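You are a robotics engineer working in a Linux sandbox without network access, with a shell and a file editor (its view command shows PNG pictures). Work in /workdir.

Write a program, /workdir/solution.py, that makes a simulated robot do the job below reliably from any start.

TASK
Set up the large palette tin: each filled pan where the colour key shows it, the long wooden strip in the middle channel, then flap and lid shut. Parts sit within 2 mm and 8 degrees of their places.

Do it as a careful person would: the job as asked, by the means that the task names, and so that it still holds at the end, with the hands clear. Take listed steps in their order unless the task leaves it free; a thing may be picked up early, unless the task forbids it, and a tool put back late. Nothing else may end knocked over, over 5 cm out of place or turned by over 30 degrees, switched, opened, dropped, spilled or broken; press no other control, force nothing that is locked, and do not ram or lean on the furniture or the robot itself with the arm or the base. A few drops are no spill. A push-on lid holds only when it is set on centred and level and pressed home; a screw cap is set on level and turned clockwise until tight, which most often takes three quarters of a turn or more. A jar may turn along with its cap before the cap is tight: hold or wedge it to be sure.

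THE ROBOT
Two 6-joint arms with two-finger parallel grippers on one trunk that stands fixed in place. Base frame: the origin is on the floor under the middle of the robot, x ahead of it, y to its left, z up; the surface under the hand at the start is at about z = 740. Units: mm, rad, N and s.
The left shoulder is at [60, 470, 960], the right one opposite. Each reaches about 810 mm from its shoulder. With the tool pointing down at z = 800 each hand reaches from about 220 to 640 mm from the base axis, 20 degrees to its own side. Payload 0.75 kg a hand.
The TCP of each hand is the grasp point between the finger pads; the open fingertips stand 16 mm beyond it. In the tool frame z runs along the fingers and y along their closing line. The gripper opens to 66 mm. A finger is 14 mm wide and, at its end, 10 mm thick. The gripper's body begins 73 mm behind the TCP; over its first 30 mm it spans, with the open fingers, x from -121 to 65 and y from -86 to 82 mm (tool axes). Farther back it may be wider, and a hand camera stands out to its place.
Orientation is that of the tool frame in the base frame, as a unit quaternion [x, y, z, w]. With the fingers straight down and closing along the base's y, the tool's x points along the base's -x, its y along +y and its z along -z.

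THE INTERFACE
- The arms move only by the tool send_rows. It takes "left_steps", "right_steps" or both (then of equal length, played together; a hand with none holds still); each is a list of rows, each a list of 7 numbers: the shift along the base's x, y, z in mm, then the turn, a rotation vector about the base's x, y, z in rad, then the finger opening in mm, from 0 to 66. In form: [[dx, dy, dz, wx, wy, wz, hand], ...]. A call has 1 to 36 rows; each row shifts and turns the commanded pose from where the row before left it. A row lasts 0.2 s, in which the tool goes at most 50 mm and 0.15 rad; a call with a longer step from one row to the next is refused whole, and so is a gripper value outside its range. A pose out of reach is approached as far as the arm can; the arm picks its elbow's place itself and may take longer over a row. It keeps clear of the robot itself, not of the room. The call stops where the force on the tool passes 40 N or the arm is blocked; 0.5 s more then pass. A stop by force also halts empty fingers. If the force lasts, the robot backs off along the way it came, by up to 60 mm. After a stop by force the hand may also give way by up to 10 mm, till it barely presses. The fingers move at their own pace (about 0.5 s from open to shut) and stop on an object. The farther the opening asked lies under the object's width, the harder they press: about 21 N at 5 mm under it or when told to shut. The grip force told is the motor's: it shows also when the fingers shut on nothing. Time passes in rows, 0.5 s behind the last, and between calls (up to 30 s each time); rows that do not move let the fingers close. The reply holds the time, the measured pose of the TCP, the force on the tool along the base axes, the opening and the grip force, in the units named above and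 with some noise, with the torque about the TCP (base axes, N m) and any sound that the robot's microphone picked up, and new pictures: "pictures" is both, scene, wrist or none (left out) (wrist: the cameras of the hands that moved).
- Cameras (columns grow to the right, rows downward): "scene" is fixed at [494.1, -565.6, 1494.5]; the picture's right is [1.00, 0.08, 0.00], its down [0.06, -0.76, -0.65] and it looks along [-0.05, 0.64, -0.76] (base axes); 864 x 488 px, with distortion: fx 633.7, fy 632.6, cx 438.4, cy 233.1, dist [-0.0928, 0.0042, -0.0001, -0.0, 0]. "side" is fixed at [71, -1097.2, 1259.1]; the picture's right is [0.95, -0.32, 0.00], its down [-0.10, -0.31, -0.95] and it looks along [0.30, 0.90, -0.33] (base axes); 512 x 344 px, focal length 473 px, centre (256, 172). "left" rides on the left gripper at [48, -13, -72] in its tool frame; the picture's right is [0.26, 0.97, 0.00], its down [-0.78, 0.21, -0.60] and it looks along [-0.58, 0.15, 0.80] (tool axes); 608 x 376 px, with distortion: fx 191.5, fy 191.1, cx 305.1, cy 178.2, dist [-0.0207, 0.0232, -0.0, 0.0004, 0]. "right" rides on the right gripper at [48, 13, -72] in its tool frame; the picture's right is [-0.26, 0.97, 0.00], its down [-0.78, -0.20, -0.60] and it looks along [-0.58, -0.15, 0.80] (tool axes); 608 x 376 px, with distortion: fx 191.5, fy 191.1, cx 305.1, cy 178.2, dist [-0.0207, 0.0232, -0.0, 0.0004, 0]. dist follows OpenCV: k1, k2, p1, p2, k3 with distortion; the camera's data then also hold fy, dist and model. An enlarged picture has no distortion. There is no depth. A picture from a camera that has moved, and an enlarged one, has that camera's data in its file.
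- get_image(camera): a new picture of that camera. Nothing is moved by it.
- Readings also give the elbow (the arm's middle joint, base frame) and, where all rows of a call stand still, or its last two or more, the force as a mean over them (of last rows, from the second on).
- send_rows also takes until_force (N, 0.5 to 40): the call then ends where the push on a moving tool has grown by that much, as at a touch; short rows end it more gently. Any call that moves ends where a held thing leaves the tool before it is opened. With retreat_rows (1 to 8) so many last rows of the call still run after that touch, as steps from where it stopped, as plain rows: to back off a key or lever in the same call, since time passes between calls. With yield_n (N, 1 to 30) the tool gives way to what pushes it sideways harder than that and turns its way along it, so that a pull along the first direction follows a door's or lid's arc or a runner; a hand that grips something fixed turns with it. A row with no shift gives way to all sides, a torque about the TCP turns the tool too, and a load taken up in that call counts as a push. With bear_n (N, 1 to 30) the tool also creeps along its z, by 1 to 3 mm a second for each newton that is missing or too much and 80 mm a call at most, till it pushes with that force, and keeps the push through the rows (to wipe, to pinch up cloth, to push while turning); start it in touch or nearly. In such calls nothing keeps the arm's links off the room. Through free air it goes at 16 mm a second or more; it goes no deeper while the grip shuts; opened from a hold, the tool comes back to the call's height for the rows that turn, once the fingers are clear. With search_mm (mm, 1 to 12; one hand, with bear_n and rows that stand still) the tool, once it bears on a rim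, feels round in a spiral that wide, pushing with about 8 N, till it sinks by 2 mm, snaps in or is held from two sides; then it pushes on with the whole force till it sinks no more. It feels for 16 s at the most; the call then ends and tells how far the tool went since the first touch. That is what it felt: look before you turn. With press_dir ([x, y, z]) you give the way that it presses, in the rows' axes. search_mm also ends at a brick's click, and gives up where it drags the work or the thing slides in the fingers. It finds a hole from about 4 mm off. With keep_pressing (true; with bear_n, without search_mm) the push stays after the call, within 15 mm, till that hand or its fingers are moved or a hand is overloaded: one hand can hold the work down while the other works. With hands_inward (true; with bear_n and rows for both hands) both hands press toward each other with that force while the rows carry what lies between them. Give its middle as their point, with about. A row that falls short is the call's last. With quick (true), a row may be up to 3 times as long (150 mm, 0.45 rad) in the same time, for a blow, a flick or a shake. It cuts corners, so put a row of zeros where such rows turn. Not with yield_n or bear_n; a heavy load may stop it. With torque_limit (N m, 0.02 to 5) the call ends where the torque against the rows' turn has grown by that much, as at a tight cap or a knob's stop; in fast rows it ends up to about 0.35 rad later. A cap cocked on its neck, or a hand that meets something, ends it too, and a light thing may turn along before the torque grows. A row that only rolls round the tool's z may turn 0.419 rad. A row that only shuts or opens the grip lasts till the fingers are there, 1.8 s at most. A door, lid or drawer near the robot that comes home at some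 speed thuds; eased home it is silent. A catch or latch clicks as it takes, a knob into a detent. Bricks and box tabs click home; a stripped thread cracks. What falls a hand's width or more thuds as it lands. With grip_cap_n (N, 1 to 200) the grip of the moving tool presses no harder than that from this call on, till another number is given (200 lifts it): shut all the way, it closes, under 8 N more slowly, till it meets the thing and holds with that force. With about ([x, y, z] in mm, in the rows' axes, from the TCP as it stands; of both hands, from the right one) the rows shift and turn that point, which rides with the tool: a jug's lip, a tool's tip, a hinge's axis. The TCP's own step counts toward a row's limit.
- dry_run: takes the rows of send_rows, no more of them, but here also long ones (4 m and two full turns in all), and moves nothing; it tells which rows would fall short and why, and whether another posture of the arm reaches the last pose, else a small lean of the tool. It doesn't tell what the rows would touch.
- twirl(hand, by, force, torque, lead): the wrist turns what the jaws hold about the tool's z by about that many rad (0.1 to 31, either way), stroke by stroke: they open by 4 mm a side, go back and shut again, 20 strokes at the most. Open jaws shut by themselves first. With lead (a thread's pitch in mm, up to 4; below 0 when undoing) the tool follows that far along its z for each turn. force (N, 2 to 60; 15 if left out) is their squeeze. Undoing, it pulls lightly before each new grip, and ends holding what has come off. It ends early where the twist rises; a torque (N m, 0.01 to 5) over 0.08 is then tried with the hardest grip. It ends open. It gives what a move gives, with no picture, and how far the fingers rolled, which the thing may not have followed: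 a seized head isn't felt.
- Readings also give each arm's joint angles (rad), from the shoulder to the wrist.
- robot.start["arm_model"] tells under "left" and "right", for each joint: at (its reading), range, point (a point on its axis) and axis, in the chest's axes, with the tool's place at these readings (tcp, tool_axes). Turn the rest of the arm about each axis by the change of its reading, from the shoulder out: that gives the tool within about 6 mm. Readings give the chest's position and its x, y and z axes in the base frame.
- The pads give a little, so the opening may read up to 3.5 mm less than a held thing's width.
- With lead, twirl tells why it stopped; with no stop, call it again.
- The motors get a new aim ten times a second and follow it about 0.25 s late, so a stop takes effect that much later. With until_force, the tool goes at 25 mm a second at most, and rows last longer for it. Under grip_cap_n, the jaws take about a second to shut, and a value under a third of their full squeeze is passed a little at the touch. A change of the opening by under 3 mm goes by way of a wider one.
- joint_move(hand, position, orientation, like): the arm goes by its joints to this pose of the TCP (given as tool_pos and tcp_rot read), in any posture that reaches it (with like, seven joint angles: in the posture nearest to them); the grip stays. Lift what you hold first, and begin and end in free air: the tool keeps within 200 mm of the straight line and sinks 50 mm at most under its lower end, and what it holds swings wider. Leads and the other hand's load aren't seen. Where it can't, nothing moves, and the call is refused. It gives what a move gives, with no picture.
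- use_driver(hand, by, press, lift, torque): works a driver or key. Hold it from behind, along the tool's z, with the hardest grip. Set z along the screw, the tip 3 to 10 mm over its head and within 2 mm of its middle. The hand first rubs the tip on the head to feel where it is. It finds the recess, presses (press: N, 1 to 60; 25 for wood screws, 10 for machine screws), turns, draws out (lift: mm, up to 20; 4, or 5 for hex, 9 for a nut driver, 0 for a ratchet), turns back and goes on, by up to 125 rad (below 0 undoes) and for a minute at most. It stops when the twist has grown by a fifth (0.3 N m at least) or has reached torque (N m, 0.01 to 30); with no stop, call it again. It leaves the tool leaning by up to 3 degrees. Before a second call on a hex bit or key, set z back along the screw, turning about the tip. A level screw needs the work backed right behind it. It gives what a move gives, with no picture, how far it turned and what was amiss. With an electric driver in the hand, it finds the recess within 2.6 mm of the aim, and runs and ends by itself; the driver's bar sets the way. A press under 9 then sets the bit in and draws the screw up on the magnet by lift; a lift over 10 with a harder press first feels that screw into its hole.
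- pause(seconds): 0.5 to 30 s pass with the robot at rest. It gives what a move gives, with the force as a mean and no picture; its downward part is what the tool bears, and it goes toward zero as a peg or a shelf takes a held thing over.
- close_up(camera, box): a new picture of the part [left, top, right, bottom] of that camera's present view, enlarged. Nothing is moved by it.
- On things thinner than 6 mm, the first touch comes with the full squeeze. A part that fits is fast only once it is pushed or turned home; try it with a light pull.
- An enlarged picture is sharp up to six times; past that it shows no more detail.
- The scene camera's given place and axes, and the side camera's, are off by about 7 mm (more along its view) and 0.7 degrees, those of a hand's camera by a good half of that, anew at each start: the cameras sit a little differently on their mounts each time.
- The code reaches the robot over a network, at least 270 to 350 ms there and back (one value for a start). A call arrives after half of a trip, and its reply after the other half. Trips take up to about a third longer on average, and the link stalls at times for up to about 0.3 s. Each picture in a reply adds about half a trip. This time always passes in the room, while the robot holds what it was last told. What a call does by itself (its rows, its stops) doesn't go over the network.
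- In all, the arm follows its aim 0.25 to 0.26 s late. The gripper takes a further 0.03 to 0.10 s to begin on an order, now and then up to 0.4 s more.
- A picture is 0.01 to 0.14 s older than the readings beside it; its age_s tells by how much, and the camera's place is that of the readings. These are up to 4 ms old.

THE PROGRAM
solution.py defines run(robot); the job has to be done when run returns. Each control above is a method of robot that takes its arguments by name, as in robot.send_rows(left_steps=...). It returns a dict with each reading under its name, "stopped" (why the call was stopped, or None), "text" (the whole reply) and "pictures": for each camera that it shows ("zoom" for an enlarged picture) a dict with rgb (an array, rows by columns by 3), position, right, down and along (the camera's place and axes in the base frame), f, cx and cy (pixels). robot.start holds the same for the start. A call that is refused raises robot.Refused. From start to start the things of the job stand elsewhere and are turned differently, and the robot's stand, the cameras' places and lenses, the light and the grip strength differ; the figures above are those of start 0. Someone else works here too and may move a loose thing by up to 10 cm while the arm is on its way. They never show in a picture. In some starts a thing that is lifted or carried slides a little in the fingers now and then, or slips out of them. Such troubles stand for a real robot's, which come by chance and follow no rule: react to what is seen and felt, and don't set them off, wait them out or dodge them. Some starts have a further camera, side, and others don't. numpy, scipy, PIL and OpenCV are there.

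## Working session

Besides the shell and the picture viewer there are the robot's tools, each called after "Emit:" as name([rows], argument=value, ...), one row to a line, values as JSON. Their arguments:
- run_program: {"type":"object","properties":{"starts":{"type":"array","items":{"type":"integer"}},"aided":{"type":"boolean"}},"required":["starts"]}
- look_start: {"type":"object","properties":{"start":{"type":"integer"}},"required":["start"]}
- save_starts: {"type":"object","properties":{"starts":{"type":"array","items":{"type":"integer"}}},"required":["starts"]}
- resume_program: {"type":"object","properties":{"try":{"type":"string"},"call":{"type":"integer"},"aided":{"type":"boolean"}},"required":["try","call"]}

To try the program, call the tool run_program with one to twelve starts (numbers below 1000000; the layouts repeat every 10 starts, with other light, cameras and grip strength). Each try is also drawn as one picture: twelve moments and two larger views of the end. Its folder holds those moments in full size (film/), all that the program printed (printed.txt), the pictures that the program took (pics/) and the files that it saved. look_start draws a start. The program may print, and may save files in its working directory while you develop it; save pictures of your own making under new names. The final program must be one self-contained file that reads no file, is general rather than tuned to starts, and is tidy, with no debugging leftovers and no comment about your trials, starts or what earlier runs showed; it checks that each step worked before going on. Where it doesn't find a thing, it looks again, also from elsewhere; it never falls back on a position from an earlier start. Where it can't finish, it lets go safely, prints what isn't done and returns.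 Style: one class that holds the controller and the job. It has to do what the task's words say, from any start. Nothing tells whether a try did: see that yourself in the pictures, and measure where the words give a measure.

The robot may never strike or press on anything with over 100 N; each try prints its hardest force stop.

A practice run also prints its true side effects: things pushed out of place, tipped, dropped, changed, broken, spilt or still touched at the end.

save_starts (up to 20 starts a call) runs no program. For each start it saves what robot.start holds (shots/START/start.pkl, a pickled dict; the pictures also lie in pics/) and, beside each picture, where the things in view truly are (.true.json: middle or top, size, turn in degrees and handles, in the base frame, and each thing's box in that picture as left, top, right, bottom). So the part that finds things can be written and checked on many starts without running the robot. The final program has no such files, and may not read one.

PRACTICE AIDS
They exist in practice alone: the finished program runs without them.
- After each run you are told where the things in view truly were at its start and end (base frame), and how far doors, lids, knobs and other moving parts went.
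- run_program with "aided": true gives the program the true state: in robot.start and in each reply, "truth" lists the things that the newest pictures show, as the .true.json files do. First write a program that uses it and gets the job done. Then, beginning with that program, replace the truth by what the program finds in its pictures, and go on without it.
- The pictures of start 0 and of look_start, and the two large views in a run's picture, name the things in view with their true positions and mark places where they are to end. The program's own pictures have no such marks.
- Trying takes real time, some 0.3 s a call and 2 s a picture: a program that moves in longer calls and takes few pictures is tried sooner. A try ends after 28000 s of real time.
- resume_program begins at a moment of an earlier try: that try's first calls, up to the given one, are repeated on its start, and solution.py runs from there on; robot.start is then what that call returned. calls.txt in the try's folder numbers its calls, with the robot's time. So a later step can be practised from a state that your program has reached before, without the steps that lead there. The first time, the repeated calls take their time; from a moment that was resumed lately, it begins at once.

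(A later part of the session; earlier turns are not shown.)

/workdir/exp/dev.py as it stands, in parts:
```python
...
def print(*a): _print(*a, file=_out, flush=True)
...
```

View /workdir/my/m.png

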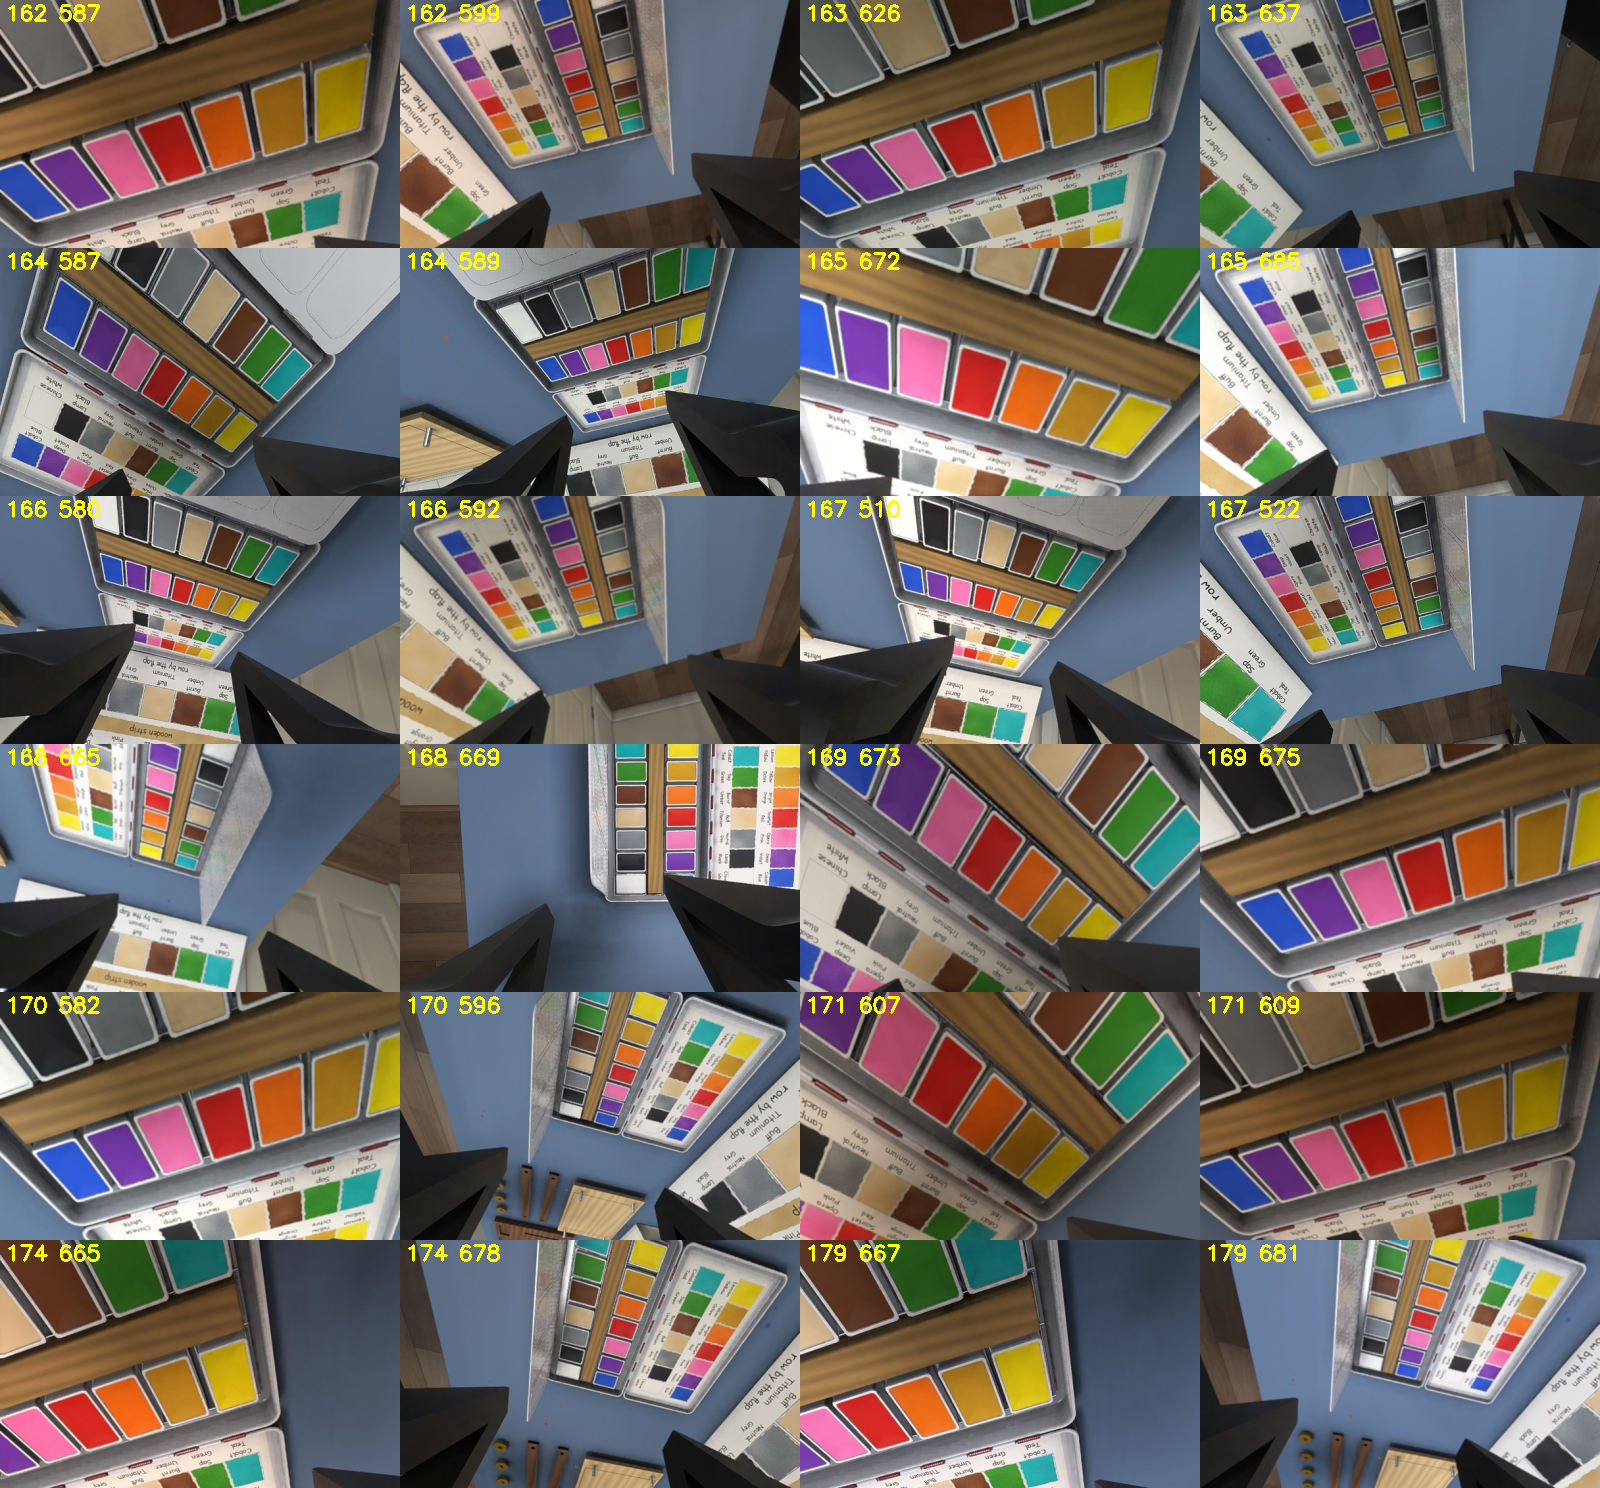

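View /workdir/my/n.png

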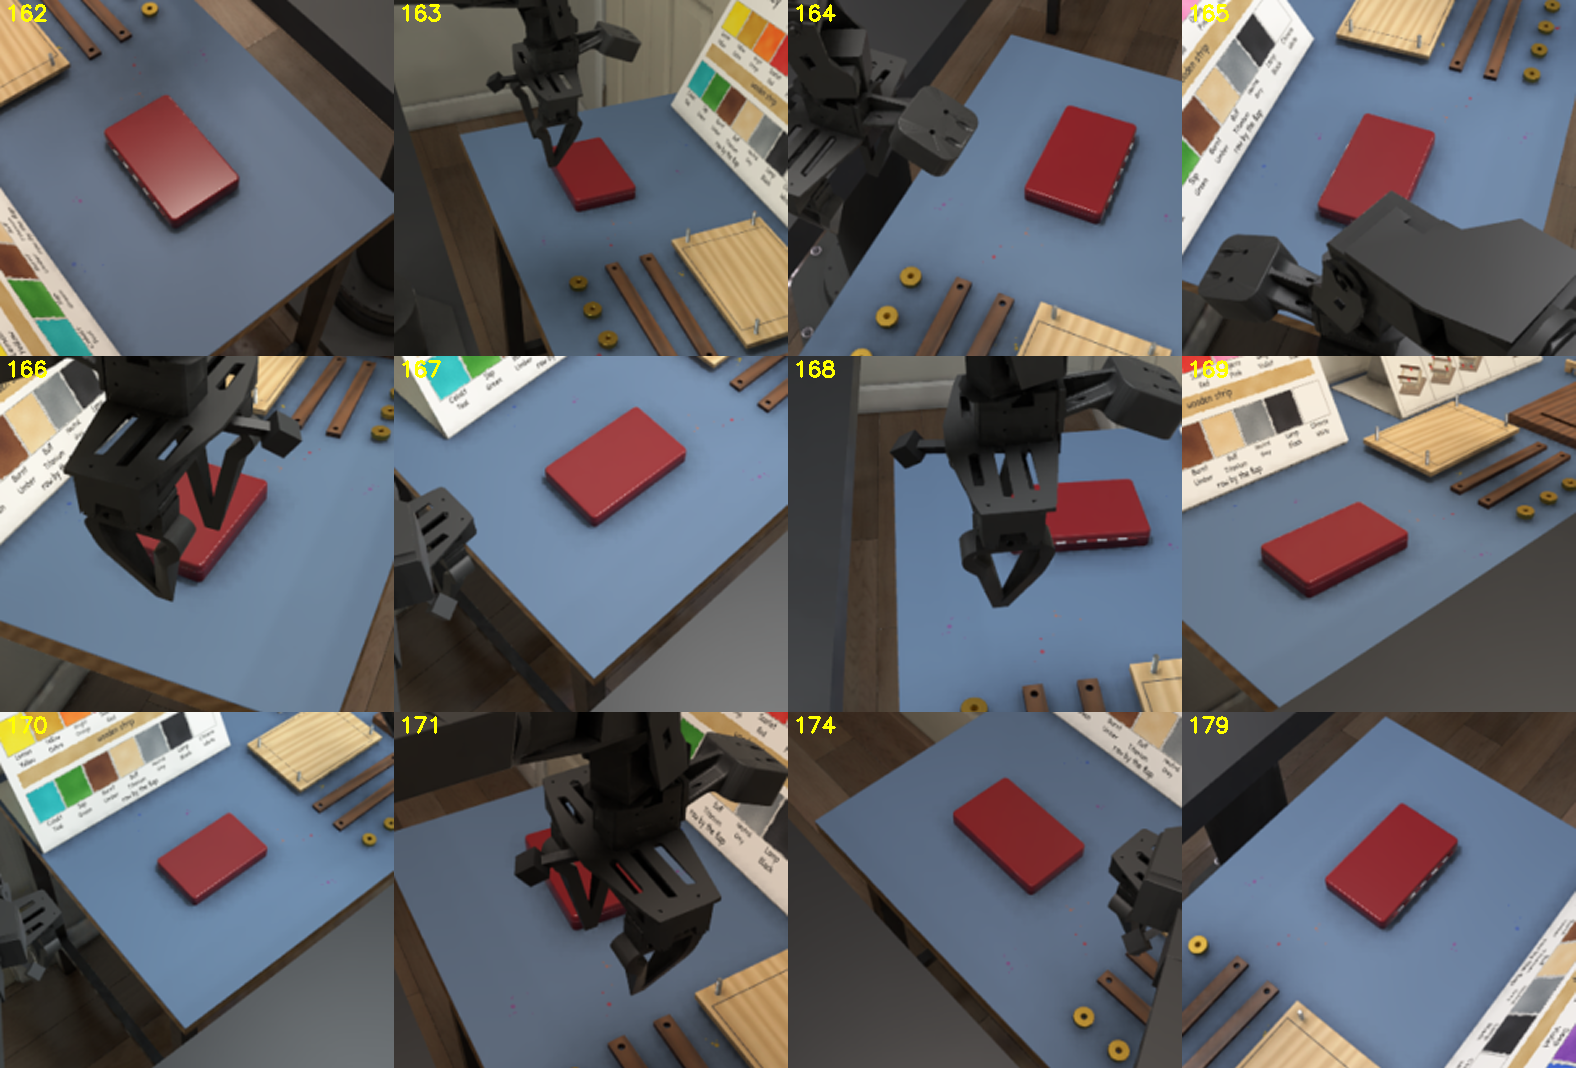

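View /workdir/runs/042_start168/film.png

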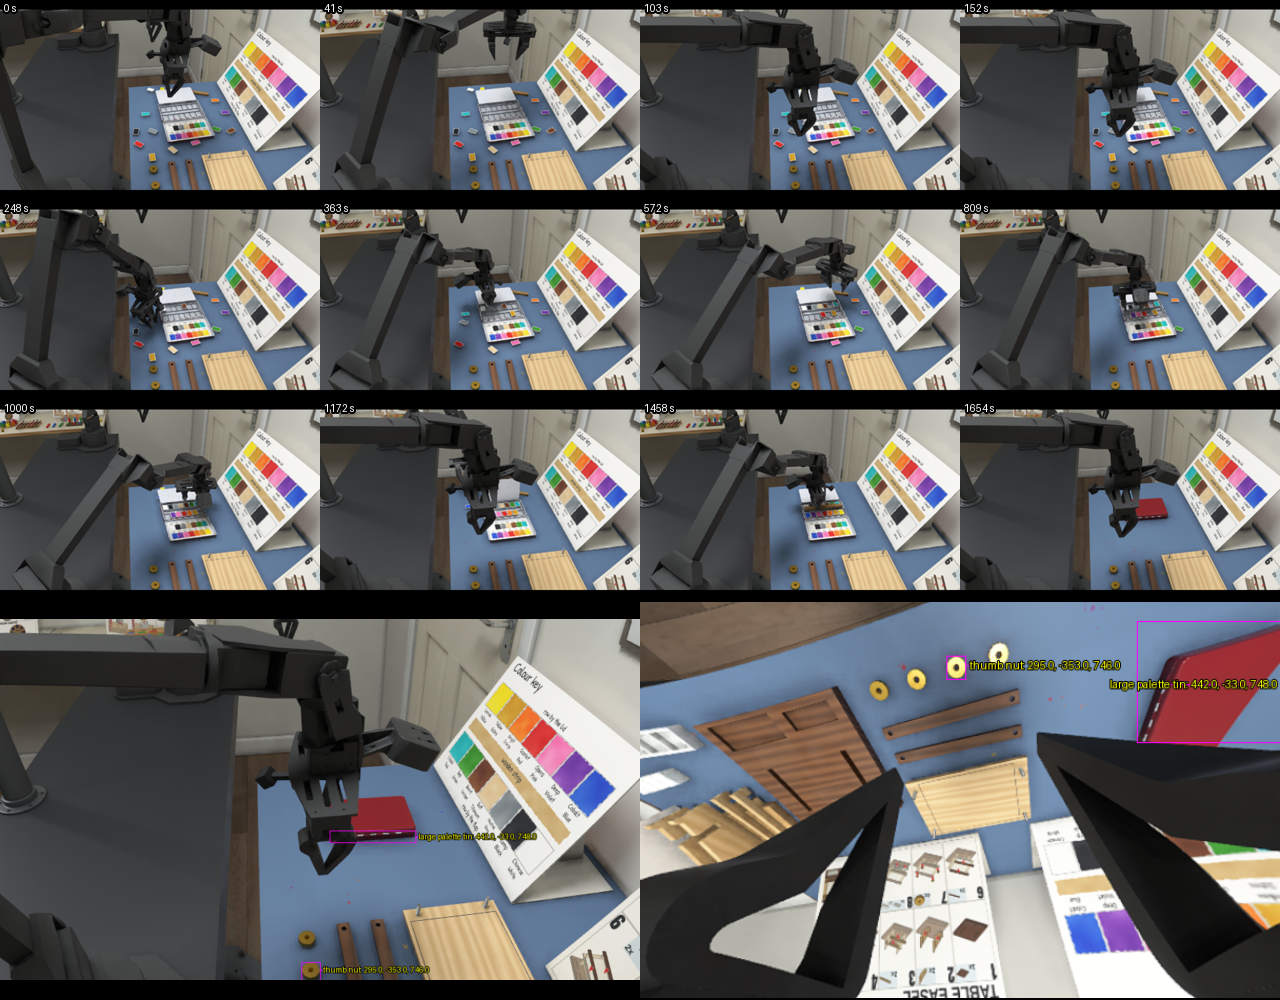

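```bash
cd /workdir && python3 - <<'E'
import numpy as np,cv2
D={
174:((420,-50,-91),[(446,14,-90),(445,-8,90),(445,-29,90),(445,-50,89),(445,-72,89),(445,-94,91),(396,15,89),(396,-7,-91),(396,-29,-91),(395,-50,89),(395,-72,-91),(394,-93,89),(394,-115,-91),(420,-51,-91)]),
179:((414,-47,-91),[(440,17,89),(440,-5,89),(439,-26,-91),(439,-69,-91),(439,-91,89),(439,-113,89),(390,18,89),(390,-4,-90),(389,-26,-91),(389,-47,89),(389,-69,-91),(388,-112,-91),(414,-48,-91)]),
162:((424,-161,-91),[(451,-97,89),(450,-119,-91),(449,-140,89),(449,-162,-91),(449,-184,-91),(449,-205,89),(448,-226,89),(401,-96,88),(400,-118,89),(399,-139,-91),(399,-161,89),(399,-182,-91),(398,-204,89),(398,-225,89),(424,-161,89)]),
163:((450,-103,-90),[(475,-38,90),(475,-60,90),(475,-81,-90),(475,-104,90),(475,-147,90),(475,-168,-90),(425,-39,90),(425,-60,90),(424,-82,90),(425,-103,-90),(425,-125,-90),(425,-146,89),(425,-168,90),(450,-104,-90)]),
164:((423,-53,-90),[(448,11,-90),(448,-10,89),(448,-32,90),(448,-53,90),(448,-75,-90),(448,-97,90),(447,-118,90),(397,12,89),(398,-10,-90),(398,-32,-90),(398,-53,90),(398,-75,-90),(398,-96,90),(398,-117,-90),(423,-53,-90)]),
165:((447,1,-91),[(473,66,-91),(473,44,89),(473,23,-91),(473,1,-91),(472,-21,-91),(472,-42,89),(472,-64,89),(423,67,-91),(423,45,89),(422,23,89),(422,2,-91),(422,-20,89),(422,-41,-91),(422,-63,-91),(447,1,-91)]),
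166:((445,59,-95),[(476,122,-95),(474,100,85),(472,79,-95),(471,57,85),(469,36,-94),(467,14,86),(465,-7,85),(426,126,-94),(424,104,86),(422,83,86),(421,61,-94),(419,39,-95),(417,18,85),(415,-3,85),(445,59,-95)]),
167:((419,1,-92),[(446,66,88),(446,44,88),(445,22,-92),(444,1,88),(444,-21,88),(443,-42,-92),(442,-65,89),(397,67,88),(396,45,88),(395,23,-92),(394,2,88),(394,-20,-92),(393,-41,88),(392,-63,88),(419,1,-92)]),
168:((442,-33,178),[(506,-60,-2),(484,-59,178),(462,-58,178),(441,-58,178),(419,-57,178),(398,-56,179),(376,-55,178),(507,-9,-2),(464,-8,-2),(442,-7,178),(421,-7,178),(399,-6,-2),(378,-5,-2),(441,-32,-2)]),
169:((411,-45,-93),[(439,19,87),(438,-3,-92),(437,-25,-93),(435,-67,-93),(434,-89,88),(433,-110,88),(388,-1,-93),(387,-23,-93),(386,-44,87),(385,-65,-93),(384,-87,-93),(382,-109,-92),(411,-45,-93)]),
170:((436,-55,-89),[(460,10,-89),(461,-12,91),(461,-33,-90),(462,-55,91),(462,-76,-90),(462,-98,91),(410,10,91),(411,-12,91),(411,-34,91),(412,-55,91),(412,-77,91),(411,-98,-90),(412,-120,-89),(436,-55,-89)]),
171:((441,-39,-94),[(470,24,86),(469,2,86),(467,-19,86),(464,-62,-94),(463,-84,86),(461,-105,86),(420,27,86),(418,6,-94),(417,-16,86),(416,-38,-94),(414,-59,86),(413,-81,86),(411,-102,86),(440,-39,-94)])}
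S=np.array([(21.5*i,y) for y in (25,-25) for i in range(-3,4)]+[(0,0)])
for k,((x,y,a),P) in D.items():
    P=np.array(P,float); c,s=np.cos(np.radians(a)),np.sin(np.radians(a))
    L=(P[:,:2]-(x,y))@np.array([[c,-s],[s,c]]); d=np.linalg.norm(L[:,None]-S,axis=2); j=d.argmin(1)
    print(k,'max off %.1f mm'%d.min(1).max(),'max turn',abs((P[:,2]-a+90)%180-90).max(),'in order',bool(np.all(np.diff(j)>0)))
cv2.imwrite('my/m.png',cv2.imread('runs/042_start171/film.png')[600:])
E
for d in runs/042*; do cmp solution.py $d/solution.py || echo DIFF $d; done; cat runs/042*/printed.txt | sort | uniq -c; grep -c "^class " solution.py
```

```text
174 max off 1.1 mm max turn 2.0 in order True
179 max off 1.6 mm max turn 1.0 in order True
162 max off 1.1 mm max turn 1.0 in order True
163 max off 1.1 mm max turn 1.0 in order True
164 max off 1.1 mm max turn 1.0 in order True
165 max off 1.1 mm max turn 0.0 in order True
166 max off 1.1 mm max turn 1.0 in order True
167 max off 1.4 mm max turn 1.0 in order True
168 max off 1.4 mm max turn 1.0 in order True
169 max off 1.1 mm max turn 1.0 in order True
170 max off 1.1 mm max turn 1.0 in order True
171 max off 1.1 mm max turn 0.0 in order True
     12 The tin is filled and shut.
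1
```

View /workdir/my/m.png

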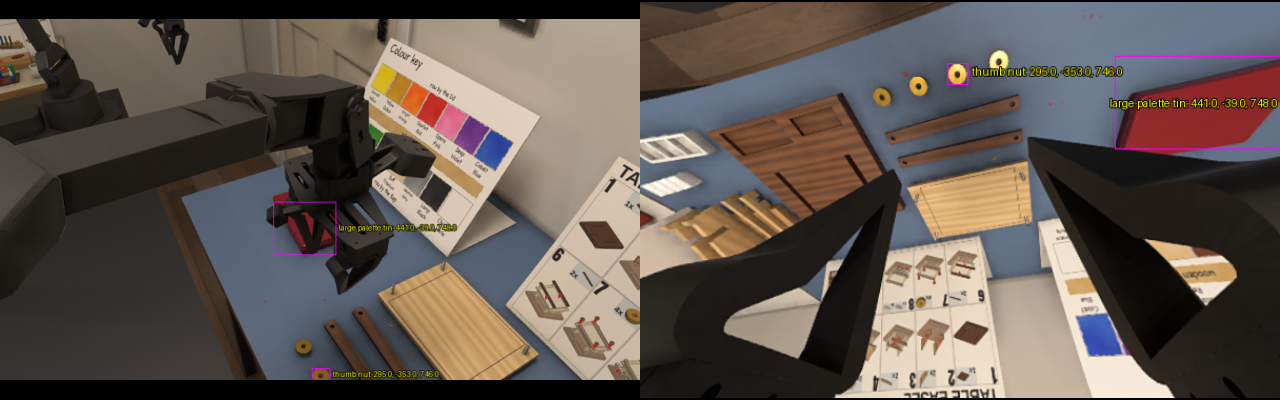

